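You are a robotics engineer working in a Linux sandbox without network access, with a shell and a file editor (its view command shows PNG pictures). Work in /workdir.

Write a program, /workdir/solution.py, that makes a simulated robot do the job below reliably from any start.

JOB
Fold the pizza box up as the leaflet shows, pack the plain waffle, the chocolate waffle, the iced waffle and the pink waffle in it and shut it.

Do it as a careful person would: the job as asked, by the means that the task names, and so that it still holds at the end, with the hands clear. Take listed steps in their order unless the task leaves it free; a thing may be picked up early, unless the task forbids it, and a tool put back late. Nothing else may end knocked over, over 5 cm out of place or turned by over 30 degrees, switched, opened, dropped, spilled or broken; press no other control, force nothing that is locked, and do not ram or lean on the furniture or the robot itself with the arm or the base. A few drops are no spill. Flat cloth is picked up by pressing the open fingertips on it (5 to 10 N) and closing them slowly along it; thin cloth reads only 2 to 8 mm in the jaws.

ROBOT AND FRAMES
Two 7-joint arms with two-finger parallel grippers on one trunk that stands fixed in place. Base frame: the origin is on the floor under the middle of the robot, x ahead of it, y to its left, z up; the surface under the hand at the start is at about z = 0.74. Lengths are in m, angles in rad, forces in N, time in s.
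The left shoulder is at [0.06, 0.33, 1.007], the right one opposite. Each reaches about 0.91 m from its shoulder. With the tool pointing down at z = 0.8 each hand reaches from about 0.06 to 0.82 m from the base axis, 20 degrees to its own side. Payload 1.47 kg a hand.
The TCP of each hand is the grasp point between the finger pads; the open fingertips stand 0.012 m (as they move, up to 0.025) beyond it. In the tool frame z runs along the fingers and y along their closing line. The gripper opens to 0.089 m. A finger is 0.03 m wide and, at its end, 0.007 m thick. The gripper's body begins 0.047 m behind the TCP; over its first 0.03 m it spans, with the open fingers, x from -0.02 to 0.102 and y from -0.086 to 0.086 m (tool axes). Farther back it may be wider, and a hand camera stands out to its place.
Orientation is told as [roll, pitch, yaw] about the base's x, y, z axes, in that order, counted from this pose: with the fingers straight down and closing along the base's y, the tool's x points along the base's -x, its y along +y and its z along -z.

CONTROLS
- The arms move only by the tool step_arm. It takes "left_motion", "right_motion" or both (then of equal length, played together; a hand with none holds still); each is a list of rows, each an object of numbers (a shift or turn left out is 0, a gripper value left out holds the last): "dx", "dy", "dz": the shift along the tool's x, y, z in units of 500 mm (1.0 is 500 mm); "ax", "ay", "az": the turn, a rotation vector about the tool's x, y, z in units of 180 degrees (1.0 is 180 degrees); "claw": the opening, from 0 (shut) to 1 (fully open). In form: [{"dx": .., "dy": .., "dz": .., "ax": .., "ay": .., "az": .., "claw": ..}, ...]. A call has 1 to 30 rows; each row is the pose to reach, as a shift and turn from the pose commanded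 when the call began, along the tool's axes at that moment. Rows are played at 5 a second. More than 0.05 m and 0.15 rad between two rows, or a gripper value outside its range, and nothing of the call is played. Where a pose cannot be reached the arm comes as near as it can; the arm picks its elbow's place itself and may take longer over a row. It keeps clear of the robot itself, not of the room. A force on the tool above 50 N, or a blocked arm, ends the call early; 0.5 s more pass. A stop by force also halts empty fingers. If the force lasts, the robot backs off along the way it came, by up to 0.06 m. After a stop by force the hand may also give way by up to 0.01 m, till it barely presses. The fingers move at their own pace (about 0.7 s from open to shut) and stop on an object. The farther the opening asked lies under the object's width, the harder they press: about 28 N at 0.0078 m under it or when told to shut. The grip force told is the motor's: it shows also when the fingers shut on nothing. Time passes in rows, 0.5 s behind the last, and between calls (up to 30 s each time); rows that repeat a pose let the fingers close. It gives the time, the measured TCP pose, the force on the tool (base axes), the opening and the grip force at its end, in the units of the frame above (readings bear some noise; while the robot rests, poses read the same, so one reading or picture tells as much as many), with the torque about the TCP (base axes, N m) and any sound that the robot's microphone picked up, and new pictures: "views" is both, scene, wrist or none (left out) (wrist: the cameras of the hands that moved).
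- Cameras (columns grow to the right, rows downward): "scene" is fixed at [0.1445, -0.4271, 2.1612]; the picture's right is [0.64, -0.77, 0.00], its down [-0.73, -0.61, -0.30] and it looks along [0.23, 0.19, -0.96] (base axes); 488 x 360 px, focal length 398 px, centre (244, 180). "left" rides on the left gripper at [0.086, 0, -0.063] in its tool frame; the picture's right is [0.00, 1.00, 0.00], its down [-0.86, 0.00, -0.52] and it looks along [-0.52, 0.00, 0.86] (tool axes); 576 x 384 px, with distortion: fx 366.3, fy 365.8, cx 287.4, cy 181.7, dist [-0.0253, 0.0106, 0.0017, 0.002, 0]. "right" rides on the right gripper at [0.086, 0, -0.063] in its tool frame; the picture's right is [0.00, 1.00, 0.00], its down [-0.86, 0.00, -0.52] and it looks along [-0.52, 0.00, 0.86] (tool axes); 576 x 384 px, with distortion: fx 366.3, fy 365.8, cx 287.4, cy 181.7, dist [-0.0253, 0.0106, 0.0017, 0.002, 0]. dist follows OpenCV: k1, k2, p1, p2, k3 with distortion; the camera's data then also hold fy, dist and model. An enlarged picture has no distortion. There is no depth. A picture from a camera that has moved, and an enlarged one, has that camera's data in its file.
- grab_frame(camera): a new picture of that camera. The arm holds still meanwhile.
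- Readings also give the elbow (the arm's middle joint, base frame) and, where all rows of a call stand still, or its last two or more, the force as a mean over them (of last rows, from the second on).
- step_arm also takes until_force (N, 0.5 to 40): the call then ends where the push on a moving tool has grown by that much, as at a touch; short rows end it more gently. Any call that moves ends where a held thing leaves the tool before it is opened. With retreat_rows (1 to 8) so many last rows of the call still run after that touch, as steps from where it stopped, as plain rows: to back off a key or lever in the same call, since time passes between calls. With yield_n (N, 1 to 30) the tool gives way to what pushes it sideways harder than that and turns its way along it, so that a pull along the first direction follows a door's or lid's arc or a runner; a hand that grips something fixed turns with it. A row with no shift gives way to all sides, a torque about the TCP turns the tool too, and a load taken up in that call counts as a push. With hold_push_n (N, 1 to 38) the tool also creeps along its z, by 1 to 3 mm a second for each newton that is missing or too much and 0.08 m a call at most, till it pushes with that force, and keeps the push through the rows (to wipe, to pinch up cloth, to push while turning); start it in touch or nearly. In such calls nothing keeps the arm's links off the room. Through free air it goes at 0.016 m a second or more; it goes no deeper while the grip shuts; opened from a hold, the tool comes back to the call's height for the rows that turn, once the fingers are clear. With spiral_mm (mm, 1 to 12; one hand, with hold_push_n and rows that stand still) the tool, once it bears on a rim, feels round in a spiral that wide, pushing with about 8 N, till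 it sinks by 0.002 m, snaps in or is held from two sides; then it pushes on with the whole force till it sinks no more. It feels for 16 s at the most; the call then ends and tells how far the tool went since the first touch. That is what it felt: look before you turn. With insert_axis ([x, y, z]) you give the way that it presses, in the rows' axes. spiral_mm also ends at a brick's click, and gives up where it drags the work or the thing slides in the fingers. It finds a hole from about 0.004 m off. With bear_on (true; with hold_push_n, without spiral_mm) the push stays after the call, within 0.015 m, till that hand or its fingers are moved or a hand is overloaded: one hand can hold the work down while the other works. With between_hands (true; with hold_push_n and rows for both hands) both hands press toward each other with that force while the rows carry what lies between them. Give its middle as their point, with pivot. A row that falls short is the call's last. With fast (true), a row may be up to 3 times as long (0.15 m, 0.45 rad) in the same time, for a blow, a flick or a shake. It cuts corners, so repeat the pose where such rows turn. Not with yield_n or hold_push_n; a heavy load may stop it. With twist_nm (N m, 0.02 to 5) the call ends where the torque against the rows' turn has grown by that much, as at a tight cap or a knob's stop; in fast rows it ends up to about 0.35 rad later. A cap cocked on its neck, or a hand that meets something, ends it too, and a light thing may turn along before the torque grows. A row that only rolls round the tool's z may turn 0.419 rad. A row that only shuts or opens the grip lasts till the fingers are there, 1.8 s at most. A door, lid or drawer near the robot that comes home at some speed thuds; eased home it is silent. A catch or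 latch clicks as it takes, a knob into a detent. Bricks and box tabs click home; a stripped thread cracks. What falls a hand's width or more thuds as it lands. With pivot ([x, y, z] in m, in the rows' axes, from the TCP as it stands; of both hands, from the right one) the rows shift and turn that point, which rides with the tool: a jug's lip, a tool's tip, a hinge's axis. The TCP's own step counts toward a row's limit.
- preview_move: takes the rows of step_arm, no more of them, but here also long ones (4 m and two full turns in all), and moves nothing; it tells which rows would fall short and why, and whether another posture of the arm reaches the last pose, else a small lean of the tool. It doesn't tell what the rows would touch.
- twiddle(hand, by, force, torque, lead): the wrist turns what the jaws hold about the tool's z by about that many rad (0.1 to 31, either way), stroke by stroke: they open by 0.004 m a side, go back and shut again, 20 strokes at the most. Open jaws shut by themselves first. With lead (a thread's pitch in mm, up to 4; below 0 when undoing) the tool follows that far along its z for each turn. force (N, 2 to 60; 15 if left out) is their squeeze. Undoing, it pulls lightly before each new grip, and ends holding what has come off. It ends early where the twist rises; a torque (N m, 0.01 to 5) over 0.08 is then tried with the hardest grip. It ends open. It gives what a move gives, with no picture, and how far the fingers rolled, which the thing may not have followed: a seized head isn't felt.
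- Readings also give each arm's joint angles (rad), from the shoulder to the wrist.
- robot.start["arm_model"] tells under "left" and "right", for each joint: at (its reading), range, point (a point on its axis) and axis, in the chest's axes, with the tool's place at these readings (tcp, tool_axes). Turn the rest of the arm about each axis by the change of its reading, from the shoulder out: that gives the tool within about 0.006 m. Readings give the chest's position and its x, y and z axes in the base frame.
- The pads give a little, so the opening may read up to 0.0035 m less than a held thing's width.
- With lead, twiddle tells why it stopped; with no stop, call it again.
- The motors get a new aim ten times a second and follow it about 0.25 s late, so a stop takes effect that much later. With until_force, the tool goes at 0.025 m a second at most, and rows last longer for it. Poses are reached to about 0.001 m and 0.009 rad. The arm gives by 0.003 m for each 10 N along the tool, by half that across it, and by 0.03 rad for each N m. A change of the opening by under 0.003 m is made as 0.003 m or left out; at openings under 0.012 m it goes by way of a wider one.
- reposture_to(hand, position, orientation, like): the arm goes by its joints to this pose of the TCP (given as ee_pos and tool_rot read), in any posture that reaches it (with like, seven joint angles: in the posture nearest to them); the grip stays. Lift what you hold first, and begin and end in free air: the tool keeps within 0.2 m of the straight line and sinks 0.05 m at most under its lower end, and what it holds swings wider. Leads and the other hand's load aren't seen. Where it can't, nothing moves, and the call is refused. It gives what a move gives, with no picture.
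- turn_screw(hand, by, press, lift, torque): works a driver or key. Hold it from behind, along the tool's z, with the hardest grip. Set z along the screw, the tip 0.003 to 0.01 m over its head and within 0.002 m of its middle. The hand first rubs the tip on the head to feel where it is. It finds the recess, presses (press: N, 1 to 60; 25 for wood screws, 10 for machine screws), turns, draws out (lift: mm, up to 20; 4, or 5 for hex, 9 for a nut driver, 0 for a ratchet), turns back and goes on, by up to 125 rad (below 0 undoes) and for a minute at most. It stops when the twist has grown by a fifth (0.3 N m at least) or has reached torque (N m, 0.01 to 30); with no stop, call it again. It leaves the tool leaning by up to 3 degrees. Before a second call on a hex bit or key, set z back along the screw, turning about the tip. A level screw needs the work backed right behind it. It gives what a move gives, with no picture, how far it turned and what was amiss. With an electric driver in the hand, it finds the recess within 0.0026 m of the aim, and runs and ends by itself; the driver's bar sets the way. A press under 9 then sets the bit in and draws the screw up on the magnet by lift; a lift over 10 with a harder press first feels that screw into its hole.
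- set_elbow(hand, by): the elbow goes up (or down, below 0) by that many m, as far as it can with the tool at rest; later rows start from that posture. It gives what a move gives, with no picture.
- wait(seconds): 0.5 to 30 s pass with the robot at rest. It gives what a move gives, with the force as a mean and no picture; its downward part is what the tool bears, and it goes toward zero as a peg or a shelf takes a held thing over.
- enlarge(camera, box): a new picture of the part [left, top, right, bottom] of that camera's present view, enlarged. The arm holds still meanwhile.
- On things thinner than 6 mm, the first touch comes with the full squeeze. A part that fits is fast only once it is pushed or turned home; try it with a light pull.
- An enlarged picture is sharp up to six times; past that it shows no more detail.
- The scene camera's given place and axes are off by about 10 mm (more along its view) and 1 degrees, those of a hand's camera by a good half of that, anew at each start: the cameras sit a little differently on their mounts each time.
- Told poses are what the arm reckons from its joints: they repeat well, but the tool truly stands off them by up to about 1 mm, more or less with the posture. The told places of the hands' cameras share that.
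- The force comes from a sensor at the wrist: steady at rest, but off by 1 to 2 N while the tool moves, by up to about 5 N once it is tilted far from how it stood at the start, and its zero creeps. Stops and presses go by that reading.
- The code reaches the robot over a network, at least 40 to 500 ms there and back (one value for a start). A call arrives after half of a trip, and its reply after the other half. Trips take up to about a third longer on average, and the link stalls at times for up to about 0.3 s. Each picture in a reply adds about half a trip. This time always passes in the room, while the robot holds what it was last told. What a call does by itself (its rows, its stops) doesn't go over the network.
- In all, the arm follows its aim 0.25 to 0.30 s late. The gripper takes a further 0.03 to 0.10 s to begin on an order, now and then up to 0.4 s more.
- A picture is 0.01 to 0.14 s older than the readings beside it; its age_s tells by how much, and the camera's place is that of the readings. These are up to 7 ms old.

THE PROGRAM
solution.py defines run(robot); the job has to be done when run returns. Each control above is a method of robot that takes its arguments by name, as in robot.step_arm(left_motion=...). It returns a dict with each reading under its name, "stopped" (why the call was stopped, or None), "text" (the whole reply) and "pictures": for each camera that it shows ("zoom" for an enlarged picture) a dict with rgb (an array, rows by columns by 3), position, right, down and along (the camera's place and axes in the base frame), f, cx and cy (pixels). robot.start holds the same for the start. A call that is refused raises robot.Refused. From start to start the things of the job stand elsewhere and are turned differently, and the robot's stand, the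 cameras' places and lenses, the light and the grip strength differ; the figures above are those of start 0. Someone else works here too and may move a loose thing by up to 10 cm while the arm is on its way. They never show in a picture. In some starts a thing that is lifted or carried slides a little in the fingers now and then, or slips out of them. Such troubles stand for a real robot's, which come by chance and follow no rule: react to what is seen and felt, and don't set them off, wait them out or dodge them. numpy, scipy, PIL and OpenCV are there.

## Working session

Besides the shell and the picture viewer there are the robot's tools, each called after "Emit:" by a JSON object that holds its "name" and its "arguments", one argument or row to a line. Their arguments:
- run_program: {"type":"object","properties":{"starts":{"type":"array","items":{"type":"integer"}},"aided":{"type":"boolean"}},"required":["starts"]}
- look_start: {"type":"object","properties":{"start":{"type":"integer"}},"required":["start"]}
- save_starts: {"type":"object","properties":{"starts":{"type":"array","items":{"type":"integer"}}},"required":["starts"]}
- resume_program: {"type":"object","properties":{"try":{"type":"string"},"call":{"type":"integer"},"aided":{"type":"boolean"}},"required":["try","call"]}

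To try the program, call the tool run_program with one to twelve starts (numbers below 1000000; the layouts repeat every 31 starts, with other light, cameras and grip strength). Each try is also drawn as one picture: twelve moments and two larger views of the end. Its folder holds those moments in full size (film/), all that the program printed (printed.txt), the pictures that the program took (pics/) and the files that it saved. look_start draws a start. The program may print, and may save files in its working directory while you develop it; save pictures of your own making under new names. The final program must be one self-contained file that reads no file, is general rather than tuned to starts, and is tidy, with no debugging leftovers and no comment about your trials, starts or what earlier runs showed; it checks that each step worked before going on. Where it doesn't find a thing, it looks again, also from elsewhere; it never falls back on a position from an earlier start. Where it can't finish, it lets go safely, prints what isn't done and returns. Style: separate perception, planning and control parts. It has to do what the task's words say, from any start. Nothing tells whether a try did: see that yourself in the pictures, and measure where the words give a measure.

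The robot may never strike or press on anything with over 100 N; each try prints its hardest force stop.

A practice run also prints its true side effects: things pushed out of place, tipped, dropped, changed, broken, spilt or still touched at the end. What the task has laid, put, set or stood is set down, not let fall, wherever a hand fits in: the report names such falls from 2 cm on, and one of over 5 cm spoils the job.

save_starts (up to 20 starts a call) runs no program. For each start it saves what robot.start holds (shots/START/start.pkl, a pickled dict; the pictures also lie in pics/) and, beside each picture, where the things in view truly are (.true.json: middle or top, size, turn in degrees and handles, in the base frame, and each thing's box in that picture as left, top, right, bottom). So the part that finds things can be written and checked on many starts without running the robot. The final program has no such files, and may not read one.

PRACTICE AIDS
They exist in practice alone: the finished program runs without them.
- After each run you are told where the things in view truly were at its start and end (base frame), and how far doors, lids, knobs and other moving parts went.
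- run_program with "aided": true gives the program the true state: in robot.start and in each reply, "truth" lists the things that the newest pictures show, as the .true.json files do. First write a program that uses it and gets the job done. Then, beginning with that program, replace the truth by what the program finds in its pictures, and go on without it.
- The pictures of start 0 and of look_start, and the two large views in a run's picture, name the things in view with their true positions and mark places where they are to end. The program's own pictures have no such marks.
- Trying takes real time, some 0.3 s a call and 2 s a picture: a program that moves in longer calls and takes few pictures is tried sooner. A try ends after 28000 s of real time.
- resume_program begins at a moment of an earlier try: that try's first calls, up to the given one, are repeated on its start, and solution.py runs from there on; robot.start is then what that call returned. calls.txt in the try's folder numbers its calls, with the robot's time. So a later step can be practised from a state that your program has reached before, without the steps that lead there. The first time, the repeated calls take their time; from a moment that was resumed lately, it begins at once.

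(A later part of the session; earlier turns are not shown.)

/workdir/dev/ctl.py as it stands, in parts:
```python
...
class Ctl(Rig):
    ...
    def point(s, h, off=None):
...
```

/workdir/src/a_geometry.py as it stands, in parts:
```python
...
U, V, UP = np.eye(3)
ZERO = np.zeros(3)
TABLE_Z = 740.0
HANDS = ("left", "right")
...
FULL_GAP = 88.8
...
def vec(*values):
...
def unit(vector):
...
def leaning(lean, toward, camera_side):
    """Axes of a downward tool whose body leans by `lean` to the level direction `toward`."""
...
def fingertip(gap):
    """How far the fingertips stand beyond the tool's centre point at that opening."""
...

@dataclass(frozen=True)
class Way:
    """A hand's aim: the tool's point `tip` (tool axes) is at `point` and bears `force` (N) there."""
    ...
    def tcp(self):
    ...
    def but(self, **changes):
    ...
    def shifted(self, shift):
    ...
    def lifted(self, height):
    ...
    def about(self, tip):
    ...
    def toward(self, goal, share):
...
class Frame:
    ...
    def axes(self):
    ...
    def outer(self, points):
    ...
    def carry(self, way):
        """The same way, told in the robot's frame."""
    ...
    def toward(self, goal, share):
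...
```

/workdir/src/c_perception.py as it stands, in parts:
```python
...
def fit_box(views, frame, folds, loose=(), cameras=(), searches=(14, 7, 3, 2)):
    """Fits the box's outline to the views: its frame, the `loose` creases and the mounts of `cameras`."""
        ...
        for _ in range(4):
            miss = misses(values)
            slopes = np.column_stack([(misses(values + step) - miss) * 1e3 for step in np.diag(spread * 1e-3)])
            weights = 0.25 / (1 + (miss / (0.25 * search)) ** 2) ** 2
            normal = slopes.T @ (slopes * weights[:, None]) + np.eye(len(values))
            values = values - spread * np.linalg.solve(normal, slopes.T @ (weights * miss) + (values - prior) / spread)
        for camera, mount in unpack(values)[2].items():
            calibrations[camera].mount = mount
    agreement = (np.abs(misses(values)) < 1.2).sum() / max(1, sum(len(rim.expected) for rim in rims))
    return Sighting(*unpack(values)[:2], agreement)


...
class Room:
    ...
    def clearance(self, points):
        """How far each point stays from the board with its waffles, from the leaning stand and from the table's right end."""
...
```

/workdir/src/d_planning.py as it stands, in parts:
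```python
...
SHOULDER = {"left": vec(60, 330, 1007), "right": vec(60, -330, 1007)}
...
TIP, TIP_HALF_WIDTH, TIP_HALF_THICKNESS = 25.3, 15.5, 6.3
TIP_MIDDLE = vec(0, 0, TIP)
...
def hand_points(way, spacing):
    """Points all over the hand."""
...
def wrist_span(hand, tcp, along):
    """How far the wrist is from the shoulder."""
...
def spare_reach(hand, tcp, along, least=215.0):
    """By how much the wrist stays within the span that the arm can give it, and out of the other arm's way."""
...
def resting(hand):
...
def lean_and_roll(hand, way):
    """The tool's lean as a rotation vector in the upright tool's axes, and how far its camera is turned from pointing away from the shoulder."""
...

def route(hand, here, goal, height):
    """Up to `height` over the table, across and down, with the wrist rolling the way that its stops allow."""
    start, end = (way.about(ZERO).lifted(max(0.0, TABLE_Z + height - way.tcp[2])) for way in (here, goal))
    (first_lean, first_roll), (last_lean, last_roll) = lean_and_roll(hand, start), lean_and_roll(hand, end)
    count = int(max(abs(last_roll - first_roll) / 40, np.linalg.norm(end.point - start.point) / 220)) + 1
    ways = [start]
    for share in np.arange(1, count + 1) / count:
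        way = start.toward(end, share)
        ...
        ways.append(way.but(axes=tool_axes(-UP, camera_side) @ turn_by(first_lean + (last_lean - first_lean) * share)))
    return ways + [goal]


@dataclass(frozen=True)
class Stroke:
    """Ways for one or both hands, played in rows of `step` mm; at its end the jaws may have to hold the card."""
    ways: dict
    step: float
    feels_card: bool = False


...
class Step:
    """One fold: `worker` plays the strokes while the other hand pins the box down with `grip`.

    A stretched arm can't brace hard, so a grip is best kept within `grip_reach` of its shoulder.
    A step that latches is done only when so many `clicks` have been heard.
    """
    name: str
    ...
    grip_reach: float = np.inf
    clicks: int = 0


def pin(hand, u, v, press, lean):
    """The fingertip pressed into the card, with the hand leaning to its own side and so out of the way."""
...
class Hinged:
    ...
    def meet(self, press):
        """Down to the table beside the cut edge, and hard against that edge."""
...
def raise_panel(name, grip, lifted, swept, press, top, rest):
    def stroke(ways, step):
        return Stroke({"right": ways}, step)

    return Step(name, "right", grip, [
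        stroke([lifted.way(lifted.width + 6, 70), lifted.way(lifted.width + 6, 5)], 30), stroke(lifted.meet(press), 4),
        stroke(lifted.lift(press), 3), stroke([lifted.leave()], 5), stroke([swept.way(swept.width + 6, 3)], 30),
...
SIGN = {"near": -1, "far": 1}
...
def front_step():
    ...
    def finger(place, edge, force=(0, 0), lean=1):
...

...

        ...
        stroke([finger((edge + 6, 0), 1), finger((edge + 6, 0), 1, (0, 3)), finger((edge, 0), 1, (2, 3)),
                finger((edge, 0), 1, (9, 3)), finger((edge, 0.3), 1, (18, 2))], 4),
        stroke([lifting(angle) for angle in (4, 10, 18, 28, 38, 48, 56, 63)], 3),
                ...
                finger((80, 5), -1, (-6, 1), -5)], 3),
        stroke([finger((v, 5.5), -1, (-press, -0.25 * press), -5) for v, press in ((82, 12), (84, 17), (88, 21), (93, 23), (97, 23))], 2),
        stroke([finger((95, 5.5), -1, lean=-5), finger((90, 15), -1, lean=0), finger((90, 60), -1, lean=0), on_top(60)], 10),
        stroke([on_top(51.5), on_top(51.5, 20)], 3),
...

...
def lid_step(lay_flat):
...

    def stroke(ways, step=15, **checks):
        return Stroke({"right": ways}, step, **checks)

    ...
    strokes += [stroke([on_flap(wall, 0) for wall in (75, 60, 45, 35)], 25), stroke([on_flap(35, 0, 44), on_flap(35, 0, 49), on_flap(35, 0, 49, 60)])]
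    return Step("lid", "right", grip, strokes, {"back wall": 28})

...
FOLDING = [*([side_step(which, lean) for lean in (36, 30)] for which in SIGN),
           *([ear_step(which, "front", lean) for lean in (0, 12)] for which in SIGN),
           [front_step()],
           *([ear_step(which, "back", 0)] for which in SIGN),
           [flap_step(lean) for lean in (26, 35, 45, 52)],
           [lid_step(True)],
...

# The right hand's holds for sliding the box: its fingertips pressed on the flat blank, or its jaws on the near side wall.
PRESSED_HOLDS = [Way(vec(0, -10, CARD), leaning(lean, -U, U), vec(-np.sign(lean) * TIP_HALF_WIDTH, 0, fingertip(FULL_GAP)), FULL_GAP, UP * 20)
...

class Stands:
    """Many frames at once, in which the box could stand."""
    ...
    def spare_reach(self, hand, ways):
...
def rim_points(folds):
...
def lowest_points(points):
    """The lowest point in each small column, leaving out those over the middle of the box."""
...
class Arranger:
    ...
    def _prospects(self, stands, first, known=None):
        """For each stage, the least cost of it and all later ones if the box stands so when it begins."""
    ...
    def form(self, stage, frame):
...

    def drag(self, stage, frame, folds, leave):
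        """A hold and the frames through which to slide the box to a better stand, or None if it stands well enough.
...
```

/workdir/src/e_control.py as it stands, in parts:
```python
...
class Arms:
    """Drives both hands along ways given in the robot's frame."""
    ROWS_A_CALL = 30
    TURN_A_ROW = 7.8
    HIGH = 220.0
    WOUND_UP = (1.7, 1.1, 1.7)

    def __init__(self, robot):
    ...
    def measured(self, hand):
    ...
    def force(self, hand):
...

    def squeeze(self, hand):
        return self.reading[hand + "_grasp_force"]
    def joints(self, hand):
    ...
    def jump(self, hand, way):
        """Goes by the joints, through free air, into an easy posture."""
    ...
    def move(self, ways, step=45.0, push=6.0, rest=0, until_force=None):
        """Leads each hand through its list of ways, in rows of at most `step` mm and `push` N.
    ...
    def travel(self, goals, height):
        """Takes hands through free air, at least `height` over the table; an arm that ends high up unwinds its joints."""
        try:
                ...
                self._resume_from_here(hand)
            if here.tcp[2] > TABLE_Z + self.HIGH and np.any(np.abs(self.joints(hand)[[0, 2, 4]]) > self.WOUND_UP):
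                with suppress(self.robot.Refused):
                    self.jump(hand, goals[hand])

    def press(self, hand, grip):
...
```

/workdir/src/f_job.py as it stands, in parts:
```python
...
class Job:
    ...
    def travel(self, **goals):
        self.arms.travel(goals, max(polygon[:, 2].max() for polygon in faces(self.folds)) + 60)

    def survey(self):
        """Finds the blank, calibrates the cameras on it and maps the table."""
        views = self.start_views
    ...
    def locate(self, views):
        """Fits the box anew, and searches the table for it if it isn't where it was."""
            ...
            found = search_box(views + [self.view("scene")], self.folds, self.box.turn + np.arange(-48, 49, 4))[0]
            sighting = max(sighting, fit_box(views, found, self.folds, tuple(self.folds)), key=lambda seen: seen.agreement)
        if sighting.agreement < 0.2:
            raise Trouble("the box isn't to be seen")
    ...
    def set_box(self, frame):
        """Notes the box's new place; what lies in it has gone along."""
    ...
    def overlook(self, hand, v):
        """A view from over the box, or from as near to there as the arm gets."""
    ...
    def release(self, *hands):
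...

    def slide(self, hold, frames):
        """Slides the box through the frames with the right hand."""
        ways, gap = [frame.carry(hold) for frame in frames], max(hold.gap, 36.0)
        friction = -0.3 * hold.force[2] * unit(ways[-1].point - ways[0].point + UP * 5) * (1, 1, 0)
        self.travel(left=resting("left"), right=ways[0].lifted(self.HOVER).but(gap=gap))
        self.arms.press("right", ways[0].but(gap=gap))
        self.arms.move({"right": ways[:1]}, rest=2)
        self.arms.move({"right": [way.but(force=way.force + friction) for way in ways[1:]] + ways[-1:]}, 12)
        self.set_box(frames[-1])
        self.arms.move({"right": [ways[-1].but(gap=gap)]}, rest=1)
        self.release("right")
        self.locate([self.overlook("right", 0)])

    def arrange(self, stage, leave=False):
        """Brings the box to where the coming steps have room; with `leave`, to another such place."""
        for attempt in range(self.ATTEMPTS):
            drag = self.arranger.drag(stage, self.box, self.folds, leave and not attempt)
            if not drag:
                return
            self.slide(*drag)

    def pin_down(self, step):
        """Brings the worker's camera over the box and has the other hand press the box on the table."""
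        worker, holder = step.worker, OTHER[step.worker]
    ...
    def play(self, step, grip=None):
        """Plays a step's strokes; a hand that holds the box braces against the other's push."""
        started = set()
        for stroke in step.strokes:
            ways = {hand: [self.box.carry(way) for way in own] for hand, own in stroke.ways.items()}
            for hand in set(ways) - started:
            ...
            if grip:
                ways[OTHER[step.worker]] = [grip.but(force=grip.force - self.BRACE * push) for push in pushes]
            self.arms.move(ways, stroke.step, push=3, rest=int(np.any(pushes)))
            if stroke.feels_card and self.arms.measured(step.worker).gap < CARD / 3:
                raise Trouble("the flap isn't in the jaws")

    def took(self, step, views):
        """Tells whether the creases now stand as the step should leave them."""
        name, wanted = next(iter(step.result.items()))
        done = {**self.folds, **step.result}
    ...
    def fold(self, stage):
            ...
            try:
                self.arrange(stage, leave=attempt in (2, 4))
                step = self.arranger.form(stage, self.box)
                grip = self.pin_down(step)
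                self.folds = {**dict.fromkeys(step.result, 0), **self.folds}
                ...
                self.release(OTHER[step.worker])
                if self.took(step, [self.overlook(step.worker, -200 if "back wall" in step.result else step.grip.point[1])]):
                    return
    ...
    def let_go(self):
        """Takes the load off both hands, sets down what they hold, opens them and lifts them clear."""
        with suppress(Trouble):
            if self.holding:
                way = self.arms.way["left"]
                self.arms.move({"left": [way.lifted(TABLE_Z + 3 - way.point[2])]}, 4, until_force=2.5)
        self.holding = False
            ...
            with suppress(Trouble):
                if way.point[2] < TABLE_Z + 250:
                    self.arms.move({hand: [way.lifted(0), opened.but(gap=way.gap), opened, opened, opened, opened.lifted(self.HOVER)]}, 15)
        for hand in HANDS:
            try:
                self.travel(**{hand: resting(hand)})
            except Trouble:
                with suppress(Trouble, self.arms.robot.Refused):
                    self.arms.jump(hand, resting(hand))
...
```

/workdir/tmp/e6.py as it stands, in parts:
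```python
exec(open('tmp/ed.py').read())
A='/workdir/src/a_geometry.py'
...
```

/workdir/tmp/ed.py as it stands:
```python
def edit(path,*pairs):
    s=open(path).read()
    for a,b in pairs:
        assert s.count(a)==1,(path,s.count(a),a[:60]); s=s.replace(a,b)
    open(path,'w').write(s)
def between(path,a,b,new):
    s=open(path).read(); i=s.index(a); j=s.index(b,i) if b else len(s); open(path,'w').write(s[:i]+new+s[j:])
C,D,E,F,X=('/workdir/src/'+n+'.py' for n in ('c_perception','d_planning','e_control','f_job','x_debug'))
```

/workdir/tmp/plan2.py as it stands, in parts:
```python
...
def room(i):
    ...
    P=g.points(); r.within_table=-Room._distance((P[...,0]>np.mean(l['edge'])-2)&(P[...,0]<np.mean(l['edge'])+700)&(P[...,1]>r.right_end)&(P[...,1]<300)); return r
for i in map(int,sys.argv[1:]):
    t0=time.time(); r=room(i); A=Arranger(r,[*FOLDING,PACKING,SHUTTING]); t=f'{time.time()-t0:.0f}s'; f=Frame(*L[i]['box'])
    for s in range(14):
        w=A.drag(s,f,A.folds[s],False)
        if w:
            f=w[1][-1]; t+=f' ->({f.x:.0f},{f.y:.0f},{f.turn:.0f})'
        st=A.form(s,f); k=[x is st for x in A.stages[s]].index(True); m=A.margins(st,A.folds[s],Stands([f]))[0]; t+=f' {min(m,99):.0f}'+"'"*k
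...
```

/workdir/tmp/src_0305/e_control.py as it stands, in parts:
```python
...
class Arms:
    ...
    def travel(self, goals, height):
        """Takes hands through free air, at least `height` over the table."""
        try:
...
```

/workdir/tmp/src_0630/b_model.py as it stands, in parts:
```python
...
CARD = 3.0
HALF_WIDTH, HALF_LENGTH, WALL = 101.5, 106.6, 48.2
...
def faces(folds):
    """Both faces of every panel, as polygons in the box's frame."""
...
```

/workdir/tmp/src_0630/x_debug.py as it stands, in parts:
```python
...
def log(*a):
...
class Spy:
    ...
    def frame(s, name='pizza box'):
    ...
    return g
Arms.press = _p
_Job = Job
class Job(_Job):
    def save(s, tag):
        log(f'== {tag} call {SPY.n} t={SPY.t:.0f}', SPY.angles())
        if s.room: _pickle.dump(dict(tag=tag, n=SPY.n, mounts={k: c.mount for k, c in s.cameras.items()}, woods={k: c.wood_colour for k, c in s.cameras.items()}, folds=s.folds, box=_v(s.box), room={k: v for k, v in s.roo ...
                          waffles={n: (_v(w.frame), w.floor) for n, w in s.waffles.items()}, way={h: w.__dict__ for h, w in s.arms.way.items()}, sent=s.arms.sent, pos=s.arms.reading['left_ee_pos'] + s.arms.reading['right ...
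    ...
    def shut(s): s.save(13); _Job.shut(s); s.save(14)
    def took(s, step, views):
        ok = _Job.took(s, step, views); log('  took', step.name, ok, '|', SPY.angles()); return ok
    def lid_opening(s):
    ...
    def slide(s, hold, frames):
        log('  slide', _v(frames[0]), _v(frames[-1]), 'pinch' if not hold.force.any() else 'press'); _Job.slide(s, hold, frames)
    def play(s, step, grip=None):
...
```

View /workdir/tmp/a.png

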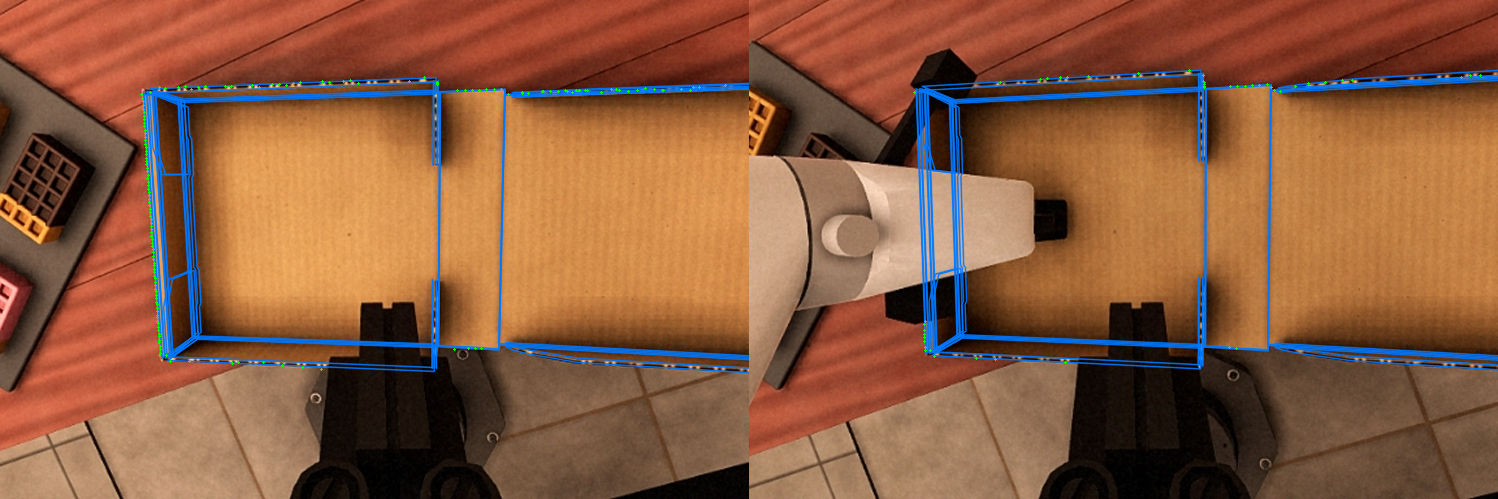

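```bash
cd /workdir; cat > tmp/e7.py <<'E'
exec(open('tmp/ed.py').read())
edit(C,('/ max(1, sum(len(rim.expected) for rim in rims))','/ max(150, sum(len(rim.expected) for rim in rims))'))
edit(D,('''def route(hand, here, goal, height):
    """Up to `height` over the table, across and down, with the wrist rolling the way that its stops allow."""
    start, end = (way.about(ZERO).lifted(max(0.0, TABLE_Z + height - way.tcp[2])) for way in (here, goal))
''','''def raised(way, height):
    return way.about(ZERO).lifted(max(0.0, TABLE_Z + height - way.tcp[2]))


def within_reach(hand, way):
    """The way, drawn in toward the shoulder if the arm would be stretched."""
    excess = max(0.0, wrist_span(hand, way.tcp, way.axes[:, 2]) - 622)
    return way.shifted(-1.15 * excess * unit((way.tcp - SHOULDER[hand]) * (1, 1, 0)))


def route(hand, here, goal, height):
    """Up to `height` over the table, across and down, with the wrist rolling the way that its stops allow."""
    start, end = raised(here, height), raised(goal, height)
'''),
('''    count = int(max(abs(last_roll - first_roll) / 40, np.linalg.norm(end.point - start.point) / 220)) + 1
    ways = [start]
''','''    count = int(max(abs(last_roll - first_roll) / 40, np.linalg.norm(last_lean - first_lean) / 15, np.linalg.norm(end.point - start.point) / 130)) + 1
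    ways = [start]
'''),
('''    return ways + [goal]


@dataclass(frozen=True)
class Stroke:
    """Ways for one or both hands, played in rows of `step` mm; at its end the jaws may have to hold the card."""
    ways: dict
    step: float
    feels_card: bool = False
''','''    return [within_reach(hand, way) for way in ways] + [goal]


@dataclass(frozen=True)
class Stroke:
    """Ways for one or both hands, played in rows of `step` mm, with that share of the force in the pinning hand.

    At its end the finger may bear on a cut edge, and so tell where that is, or the jaws may have to hold the card.
    """
    ways: dict
    step: float
    pinning: float = 1.0
    feels_edge: bool = False
    feels_card: bool = False
'''),
('''    A step that latches is done only when so many `clicks` have been heard.
''','''    A step that latches is done only when so many `clicks` have been heard; one that `settles` may be done though broken off.
'''),
('''    clicks: int = 0
''','''    clicks: int = 0
    settles: bool = False
'''),
('''    def stroke(ways, step):
        return Stroke({"right": ways}, step)

    return Step(name, "right", grip, [
        stroke([lifted.way(lifted.width + 6, 70), lifted.way(lifted.width + 6, 5)], 30), stroke(lifted.meet(press), 4),''','''    def stroke(ways, step, **options):
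        return Stroke({"right": ways}, step, **options)

    return Step(name, "right", grip, [
        stroke([lifted.way(lifted.width + 6, 70), lifted.way(lifted.width + 6, 5)], 30), stroke(lifted.meet(press), 4, feels_edge=True),'''),
('''    def stroke(ways, step):
        return Stroke({"left": ways}, step)
''','''    def stroke(ways, step, **options):
        return Stroke({"left": ways}, step, **options)
'''),
('finger((edge, 0.3), 1, (18, 2))], 4),','finger((edge, 0.3), 1, (18, 2))], 4, feels_edge=True),'),
('''for v, press in ((82, 12), (84, 17), (88, 21), (93, 23), (97, 23))], 2),''','''
                for v, press in ((82, 12), (84, 17), (88, 21), (93, 22), (97, 22))], 1.2, pinning=0.78),'''),
('''-0.25 * press), -5) \n''','''-0.25 * press), -5)\n'''),
('''    def stroke(ways, step=15, **checks):
        return Stroke({"right": ways}, step, **checks)''','''    def stroke(ways, step=15, **options):
        return Stroke({"right": ways}, step, **options)'''),
('''    return Step("lid", "right", grip, strokes, {"back wall": 28})''','''    return Step("lid", "right", grip, strokes, {"back wall": 28}, settles=True)'''))
between(D,"# The right hand's holds for sliding","class Stands:",'''# Holds for sliding the box. One hand pressed on the flat blank shifts it, and it takes two to turn it;
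# once a side stands, the right hand's jaws take that.
SHIFTING_HOLDS = [{"right": Way(vec(0, -10, CARD), leaning(lean, -U, U), vec(-np.sign(lean) * TIP_HALF_WIDTH, 0, fingertip(FULL_GAP)),
                                FULL_GAP, UP * 20)} for lean in (0, 18, -18)]
TURNING_HOLDS = [{"left": pin("left", 0, 60, 14, 26), "right": pin("right", u, v, 14, lean)}
                 for u, v, lean in ((0, -230, 10), (60, -230, 0), (60, -130, 0))]
SIDE_HOLDS = {which + " side": [{"right": Way(vec(s * (HALF_WIDTH + 1), -25, 28), leaning(lean, -V, side * V), TIP_MIDDLE)}
                                for lean in (0, 20) for side in (1, -1)] for which, s in SIGN.items()}


''')
between(D,'    def drag(self, stage, frame, folds, leave):','@dataclass(frozen=True)\nclass Carry','''    def hold_for(self, holds, frames):
        """The first of the holds that the hands can keep through these frames, if any."""
        path = Stands(frames)
        for hold in holds:
            if all(path.spare_reach(hand, [way]).min() > 8 and all(abs(lean_and_roll(hand, frames[i].carry(way))[1]) < 125 for i in (0, -1))
                   and self.room.clearance(path.outer(hand_points(way.but(gap=max(way.gap, 36)), 200))).min() > -8 for hand, way in hold.items()):
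                return hold
        return None

    def drag(self, stage, frame, folds, leave):
        """A hold and the frames through which to slide the box to a better stand, or None if it stands well enough.

        With `leave`, the box is to go some way off in any case.
        """
        staying = self._prospects(Stands([frame]), stage, self.prospects)[stage][0] + 12 * leave
        apart = np.array([frame.apart(goal) for goal in self.stands.frames])
        side_holds = [hold for side, holds in SIDE_HOLDS.items() if folds.get(side) for hold in holds]
        shifts = (apart[:, 1] <= 3.6) & (not side_holds)
        costs = self.prospects[stage] + apart @ (0.003, 0.01) + self.DRAG_COST * (1 if side_holds else 2 - 0.3 * shifts)
        costs[apart @ (1, 2) < (60 if leave else 12)] = np.inf
        if not side_holds and not self.hold_for(TURNING_HOLDS, [frame]):
            costs[~shifts] = np.inf
        outline = lowest_points(rim_points(folds))
        for i in np.argsort(costs)[:600]:
            if costs[i] >= staying:
                break
            goal = replace(self.stands.frames[i], turn=frame.turn) if shifts[i] else self.stands.frames[i]
            frames = [frame.toward(goal, share) for share in np.linspace(0, 1, 9)]
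            clearances = self.room.clearance(Stands(frames).outer(outline)).min(axis=1)
            if clearances.min() >= min(clearances[0], clearances[-1], 0) - 3:
                hold = self.hold_for(side_holds or (SHIFTING_HOLDS if shifts[i] else TURNING_HOLDS), frames)
                if hold:
                    return hold, frames
        return None


''')
edit(E,('''    HIGH = 220.0
    WOUND_UP = (1.7, 1.1, 1.7)
''','''    HIGH = 270.0
    WINDING_JOINTS, WOUND_UP, NEAR_STOPS = [0, 2, 4], (1.7, 1.1, 1.7), (1.9, 2.6, 2.2)
'''),
('''        """Takes hands through free air, at least `height` over the table; an arm that ends high up unwinds its joints."""''',
'''        """Takes hands through free air, at least `height` over the table."""'''),
('''            if here.tcp[2] > TABLE_Z + self.HIGH and np.any(np.abs(self.joints(hand)[[0, 2, 4]]) > self.WOUND_UP):
                with suppress(self.robot.Refused):
                    self.jump(hand, goals[hand])
''','''
    def unwind(self, hand):
        """Brings an arm with wound-up joints into an easy posture, high over the table; a low hand goes there only if it must."""
        way = self.way[hand]
        if np.any(np.abs(self.joints(hand)[self.WINDING_JOINTS]) > (self.WOUND_UP if way.tcp[2] > TABLE_Z + self.HIGH else self.NEAR_STOPS)):
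            high = within_reach(hand, raised(way, self.HIGH))
            with suppress(Shortfall, self.robot.Refused):
                self.move({hand: [high]})
                self.jump(hand, high)
            self.move({hand: [way]})
'''),
('''    def squeeze(self, hand):''','''    def overshoot(self, hand, way):
        """How far the edge that the finger bears on lies beyond where the way has it; nothing if it isn't felt."""
        direction = unit(way.force * (1, 1, 0))
        felt = self.force(hand) @ direction
        if felt < 0.4 * way.force @ direction:
            return ZERO
        beyond = (self.measured(hand).about(way.tip).point - way.point) @ direction + self.TOOL_GIVE * felt - self.PAD_GIVE
        return direction * np.clip(beyond, -5, 5)

    def squeeze(self, hand):'''),
('''    TURN_A_ROW = 7.8
''','''    TURN_A_ROW = 7.8
    TOOL_GIVE, PAD_GIVE = 0.2, 3.2
'''))
edit(F,('''        self.arms.travel(goals, max(polygon[:, 2].max() for polygon in faces(self.folds)) + 60)
''','''        self.arms.travel(goals, max(polygon[:, 2].max() for polygon in faces(self.folds)) + 60)
        for hand in goals:
            self.arms.unwind(hand)
'''),
('''            sighting = max(sighting, fit_box(views, found, self.folds, tuple(self.folds)), key=lambda seen: seen.agreement)
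        if sighting.agreement < 0.2:''','''            elsewhere = fit_box(views, found, self.folds, tuple(self.folds))
            sighting = elsewhere if elsewhere.agreement > max(sighting.agreement, 0.15) + 0.03 else sighting
        if sighting.agreement < 0.08:'''),
('''        started = set()
        for stroke in step.strokes:
            ways = {hand: [self.box.carry(way) for way in own] for hand, own in stroke.ways.items()}''','''        started, correction = set(), ZERO
        for stroke in step.strokes:
            ways = {hand: [self.box.carry(way).shifted(correction) for way in own] for hand, own in stroke.ways.items()}'''),
('grip.but(force=grip.force - self.BRACE * push)','grip.but(force=stroke.pinning * grip.force - self.BRACE * push)'),
('''            if stroke.feels_card and''','''            if stroke.feels_edge:
                correction = self.arms.overshoot(step.worker, ways[step.worker][-1])
            if stroke.feels_card and'''),
('''                self.arrange(stage, leave=attempt in (2, 4))
                step = self.arranger.form(stage, self.box)
''','''                if attempt and FOLDING[stage][0].settles and self.took(FOLDING[stage][0]):
                    return
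                self.arrange(stage, leave=attempt in (2, 4))
                step = self.arranger.form(stage, self.box)
'''),
('''                if self.took(step, [self.overlook(step.worker, -200 if "back wall" in step.result else step.grip.point[1])]):''','''                if self.took(step):'''),
('''    def took(self, step, views):
        """Tells whether the creases now stand as the step should leave them."""
''','''    def took(self, step):
        """Tells whether the creases now stand as the step should leave them."""
        views = [self.overlook(step.worker, -200 if "back wall" in step.result else step.grip.point[1])]
'''),
('''            with suppress(Trouble):
                if way.point[2] < TABLE_Z + 250:
                    self.arms.move({hand: [way.lifted(0), opened.but(gap=way.gap), opened, opened, opened, opened.lifted(self.HOVER)]}, 15)
''','''            if way.point[2] < TABLE_Z + 250:
                with suppress(Trouble):
                    self.arms.move({hand: [way.lifted(0), opened.but(gap=way.gap), opened, opened, opened, opened.lifted(self.HOVER)]}, 15)
            elif CARD / 3 < self.arms.measured(hand).gap - way.gap:
                with suppress(Trouble):
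                    self.arms.move({hand: [way.lifted(0).but(gap=FULL_GAP)]}, rest=5)
'''))
between(F,'    def slide(self, hold, frames):','    def arrange(','''    def slide(self, hold, frames):
        """Slides the box through the frames, with the hands that the hold names."""
        def opened(way):
            return way if way.force.any() else way.but(gap=36.0)

        def dragging(ways):
            friction = -0.3 * ways[0].force[2] * unit(ways[-1].point - ways[0].point + UP * 5) * (1, 1, 0)
            return [way.but(force=way.force + friction) for way in ways[1:]] + ways[-1:]

        paths = {hand: [frame.carry(way) for frame in frames] for hand, way in hold.items()}
        self.travel(**{hand: opened(paths[hand][0]).lifted(self.HOVER) if hand in paths else resting(hand) for hand in HANDS})
        for hand, ways in paths.items():
            self.arms.press(hand, opened(ways[0]))
        self.arms.move({hand: ways[:1] for hand, ways in paths.items()}, rest=2)
        self.arms.move({hand: dragging(ways) for hand, ways in paths.items()}, 12)
        self.set_box(frames[-1])
        self.arms.move({hand: [opened(ways[-1])] for hand, ways in paths.items()}, rest=1)
        self.release(*paths)
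        if "left" in paths:
            self.travel(left=resting("left"))
        self.locate([self.overlook("right", 0)])

''')
edit(X,('''    def took(s, step, views):
        ok = _Job.took(s, step, views)''','''    def took(s, step):
        ok = _Job.took(s, step)'''),
("""'pinch' if not hold.force.any() else 'press')""","""'two' if 'left' in hold else 'press' if hold['right'].force.any() else 'pinch ' + ('far' if hold['right'].point[0] > 0 else 'near'))"""),
('Arms.press = _p\n','''Arms.press = _p
_ov = Arms.overshoot
def _o(s, hand, way):
    c = _ov(s, hand, way); log('    edge', round(c @ unit(way.force * (1, 1, 0)), 1)); return c
Arms.overshoot = _o
'''))
E
python3 tmp/e7.py; sed -i "s/t+=f' ->({f.x:.0f},{f.y:.0f},{f.turn:.0f})'/t+=f' ->{\"2\" if \"left\" in w[0] else \"F\" if w[0][\"right\"].point[0]>0 else \"\"}({f.x:.0f},{f.y:.0f},{f.turn:.0f})'/; s/^        w=A.drag(s,f,A.folds\[s\],False)/        for _ in range(3):\n          w=A.drag(s,f,A.folds[s],False)/; s/^        if w:/          if not w: break\n          if w:/" tmp/plan2.py; (python3 tmp/plan2.py $(seq 0 2 30) > tmp/p_a.txt 2>&1 &) ; python3 tmp/plan2.py $(seq 1 2 29) > tmp/p_b.txt 2>&1; sleep 20; cat tmp/p_a.txt tmp/p_b.txt | sort -n | cut -d'|' -f1
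```

```text
0 3s ->(521,-200,-25) 5 ->(441,-200,-14) 46 29 26' 14 ->(409,-20,35) 13 22 22 22 23 ->(377,-20,0) 22 22 22 16 
1 3s ->2(493,-420,28) 5 ->(461,-320,-28) 5 12 ->(477,-260,14) 14' 19 3 ->F(349,-100,35) 21 21 21 6 ->F(397,-100,7) 17 17 17 17 
2 3s 20 ->(481,-120,0) 16 45 22 28 ->(481,-20,14) 33 23 33 33 23 ->(481,-20,0) 19 45 45 10 
3 3s ->(549,-280,20) 15 20 ->(565,-260,21) 17 ->(517,-240,35) 13 13 13 13 ->(501,-120,21) 12'' 12 12' ->(501,-160,-14) 11' 13 13'' 6' 
4 3s ->(537,-180,-15) 14 ->(425,-140,-14) 29 20 20 16 ->(441,-20,21) 14 18 18 18 18 ->(425,-20,7) 20 22 22 19 
5 3s ->(557,-220,-5) 19 17 29 ->(541,-20,0) 13 13 13 13 13 13 13 13 13 13 13 
6 3s ->(549,-300,-3) 10 34 27' ->(501,-260,28) 13' 9 13 13 ->(501,-160,7) 3''' 6 4' 3'' ->(517,-180,-28) 24 24''''' 2' 
7 3s 50 ->(473,-20,14) 12 29 29 29 29 29 29 29 15 ->(473,-20,0) 29 29 29 29 
8 3s ->(561,-160,-7) 24 ->(465,-200,-7) 28 28 25' 32 ->(417,-40,35) 13 13 13 13 20 ->(417,-60,7) 24 24 24 24 
9 3s ->(545,-240,5) 15 30 48 ->(513,0,14) 29 29 29 18 29 29 29 8 29 29 29 
10 3s ->(533,-140,3) 19 16 29 28' 15 31 45 ->(533,-40,0) 29 34 11 36 34 36 10 
11 3s 17 ->(505,-160,14) 44 35 15 51 22 55 ->(473,-20,14) 29 29 15 16 29 29 10 
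12 3s 19 ->(469,-120,-7) 29 29 16 16 ->(469,0,14) 29 29 29 29 14 13' 29 29 17 
13 3s 12 ->(517,-140,14) 29 29 16 29 29 29 ->(533,-20,0) 16 16 10 16 16 16 16 
14 3s 20 ->(517,-220,14) 16 12 24' 19 35 46 ->(469,-120,14) 19' 19 18 19 19 19 15' 
15 3s ->(533,-180,4) 9 28 45 12' 16 27 45 ->(533,-40,0) 24 24 11 24 24 24 ->(533,-20,-21) -4 
16 3s 60 ->(469,-40,14) 12 24 24 29 19 29 29 29 10 29 29 29 29 
17 4s ->2(429,-140,-35) -4' ->(397,-160,-35) 16 ->F(413,-180,-7) 17' 24' 16 ->F(381,60,7) 12 12 12 12 ->(333,100,35) 6 ->(381,-100,0) 15 48 19 21 
18 3s ->(573,-220,-14) 26 ->(525,-220,14) 32 19 21' 11 43 45 ->(493,-100,7) 13' 13 3 13 13 13 10' 
19 3s ->(553,-240,-13) 10 16 16 ->(521,-220,14) 16' 24 29 29 ->(505,-20,7) 12 12 12 12 12 12 12 
20 3s ->2(541,-240,7) 14 ->(445,-160,0) 15 20 15 29 ->(445,-20,21) 15 15 15 15 15 ->(429,-40,7) 23 23 23 23 
21 3s 3 37 65 63' 33 ->(517,0,7) 64 32 59 31 30 41 31 64 10 
22 3s 1 ->(469,-20,14) 15 29 29 29 29 29 29 29 11 4' 29 29 29 
23 3s ->(517,-140,22) 13 ->(453,-160,0) 49 27 21 16 ->(469,-40,14) 17 17 17 17 10 ->(421,-120,14) 29 29 29 15 
24 3s 12 ->(501,-60,0) 18 69 36 32 26 51 36 68 ->(453,80,14) 18 16 20 20 12 
25 3s 9 ->(525,-140,21) 20 29 28 29 29 29 ->(541,-20,0) 21 15 18 21 15 21 4 
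26 3s ->(553,-260,16) 18 ->(505,-260,-7) 16 30 ->(489,-260,21) 37' 15 36 31 ->(489,-120,-14) 16 16 ->(537,-120,0) 5 ->(521,-160,-28) 12' 26 19''' 14' 
27 3s ->2(505,-400,21) ->(505,-420,21) 1 ->(425,-420,7) 15 ->(505,-240,7) 8 6' 4 7 ->F(345,-120,35) 13 13 13 7 ->F(377,-160,14) 12' 28 18'''' 12 
28 3s ->(597,-200,0) 32 ->(517,-200,7) 24 24 21' 22 16 29 ->(533,-80,0) 16' 16 9 16 16 16 4' 
29 3s 23 ->(521,-160,21) 15 21 20 29 29 29 ->(505,-20,21) 13 13 13 ->(521,-80,0) 24 24 24 24' 
30 3s ->(549,-200,1) 18 ->(453,-160,0) 40 27 21 22 ->(437,-20,28) 21 21 21 21 24 ->(421,-40,7) 18 18 18 18 
```

```bash
cd /workdir; sed 's/^for i in map(int/FOLDING[0],FOLDING[1]=FOLDING[1],FOLDING[0]\nfor i in map(int/' tmp/plan2.py > tmp/plan3.py; (python3 tmp/plan3.py $(seq 0 2 30) > tmp/p_a.txt 2>&1 &) ; python3 tmp/plan3.py $(seq 1 2 29) > tmp/p_b.txt 2>&1; sleep 15; cat tmp/p_a.txt tmp/p_b.txt | sort -n | cut -d'|' -f1 | cut -c1-100
```

```text
0 3s 36 ->F(553,-220,-7) 15 17 ->(441,-180,0) 18 22 ->(409,-20,35) 13 22 22 22 23 ->(377,-20,0) 22 2
1 3s ->(397,-260,14) 16 ->F(541,-220,0) 1' ->(509,-240,0) 12 ->(477,-260,14) 14' 19 3 ->F(349,-100,3
2 3s ->2(465,-100,-28) 25 25 25 22' 13 ->(481,-20,14) 33 23 33 33 23 ->(481,-20,0) 19 45 45 10 
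3 3s ->(549,-260,20) 8 16 7 ->(517,-240,35) 13 13 13 13 ->(501,-120,21) 12'' 12 12' ->(501,-160,-14)
4 3s ->2(489,-140,-35) 16 21 22 ->(425,-140,-14) 20 16 ->(441,-20,21) 14 18 18 18 18 ->(425,-20,7) 2
5 3s ->(557,-220,-5) 17 19 29 ->(541,-20,0) 13 13 13 13 13 13 13 13 13 13 13 
6 3s ->(565,-300,-3) 18 ->F(549,-260,0) 12' 12 ->(517,-280,28) 23' ->(517,-240,35) 16 29 29 ->(501,-
7 3s ->2(473,-20,14) 12 26 29 29 29 29 29 29 29 15 ->(473,-20,0) 29 29 29 29 
8 3s ->2(497,-160,-35) 16 16 24 ->(497,-220,14) 21' 21 15 ->(401,-60,28) 37 37 37 15 ->(417,-60,7) 2
9 3s ->(545,-240,5) 30 15 48 ->(513,0,14) 29 29 29 18 29 29 29 8 29 29 29 
10 3s ->(533,-140,3) 16 19 29 28' 15 31 45 ->(533,-40,0) 29 34 11 36 34 36 10 
11 3s ->(505,-100,12) 15 12 20 20 20 28 59 ->(473,-20,14) 29 29 15 16 29 29 10 
12 3s ->(501,-120,-13) 44 10 45 24' 22 ->(469,0,14) 29 29 29 29 14 13' 29 29 17 
13 3s ->2(517,-140,21) 28 20 29 29 29 29 29 ->(533,-20,0) 16 16 10 16 16 16 16 
14 3s ->(517,-220,7) 20 ->F(549,-220,21) 23 21 20' 8 47 ->(469,-120,14) 19 19' 19 18 19 19 19 15' 
15 3s ->(533,-180,4) 28 9 45 12' 16 27 45 ->(533,-40,0) 24 24 11 24 24 24 ->(533,-20,-21) -4 
16 3s ->(485,-60,-14) 28 28 28 18 ->(469,-20,14) 29 29 29 29 29 11 29 29 29 29 
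17 3s ->(365,-220,-21) 28 ->F(493,-380,35) 4 ->F(413,-180,-7) 17' 24' 16 ->F(381,60,7) 12 12 12 12 -
18 3s ->(557,-220,-14) 22 ->F(541,-200,14) 16 16 17' 8 36 36 ->(493,-100,7) 13' 13 3 13 13 13 10' 
19 3s 8 ->F(553,-260,7) 17 23 ->(521,-220,14) 16' 24 29 29 ->(505,-20,7) 12 12 12 12 12 12 12 
20 3s 23 ->F(557,-260,7) 17 17 ->(477,-220,21) 21 22 16 ->(413,-40,28) 30 33 33 25 ->(413,-40,7) 37 
21 3s 37 3 65 63' 33 ->(517,0,7) 64 32 59 31 30 41 31 64 10 
22 3s ->(501,-60,-5) 23 36 54 25 25 26 61 43 58 ->(469,60,14) 28 16' 28 29 29 
23 3s 12 ->F(517,-160,21) 11 17 17 17 17 ->(469,-40,14) 17 17 17 10 ->(421,-120,14) 29 29 29 15 
24 3s ->(501,-60,3) 15 28 59 43 28 28 47 32 59 ->(453,80,14) 18 16 20 20 12 
25 3s ->2(525,-140,21) 20 27 29 28 29 29 29 ->(541,-20,0) 21 15 18 21 15 21 4 
26 3s ->(489,-260,16) 19 ->F(553,-260,14) 20 24 ->(489,-260,21) 37' 15 36 31 ->(489,-120,-14) 16 16 
27 3s ->(393,-240,7) 15 ->F(537,-220,0) 3 5 ->(441,-300,21) 25' 9 5 ->F(345,-120,35) 13 13 13 7 ->F(
28 3s ->(549,-280,0) 20 ->F(533,-200,14) 16 20 16' 20 45 43 ->(533,-80,0) 16' 16 9 16 16 16 4' 
29 3s ->2(521,-160,21) 17 15 21 20 29 29 29 ->(505,-20,21) 13 13 13 ->(521,-80,0) 24 24 24 24' 
30 3s 32 ->F(533,-180,7) 11 25 19' 12 25 ->(421,-40,28) 29 29 29 29 ->(421,-40,7) 18 18 18 18 
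```

```bash
cd /workdir; ls; wc -l src/*.py; cat b.sh mk.sh last.sh; ls runs | tail -20
```

```text
__pycache__
b.sh
dev
last.sh
mk.sh
pics
runs
shots
solution.py
src
start0
tmp
   157 src/a_geometry.py
   100 src/b_model.py
   403 src/c_perception.py
   595 src/d_planning.py
   238 src/e_control.py
   378 src/f_job.py
    29 src/t_survey.py
   107 src/x_debug.py
  2007 total
#!/bin/bash
# usage: b.sh [python statements appended]
cd /workdir; cat src/[a-f]_*.py src/x_debug.py > solution.py; for a in "$@"; do echo "$a" >> solution.py; done; python3 -m py_compile solution.py
#!/bin/bash
cd /workdir; cat "$@" > solution.py; python3 -m py_compile solution.py
#!/bin/bash
cd /workdir; R=$(ls -d runs/* | tail -1); echo $R $(date +%T); cut -c1-${1:-300} $R/log.txt; tail -5 $R/printed.txt | cut -c1-300
076_start1040
076_start1044
076_start1045
076_start1049
076_start1050
076_start1053
077_start1045
078_start1054
078_start1056
078_start1057
078_start1058
078_start1059
078_start1062
078_start1063
078_start1064
078_start1065
078_start1066
078_start1071
078_start1081
079_start1063
```

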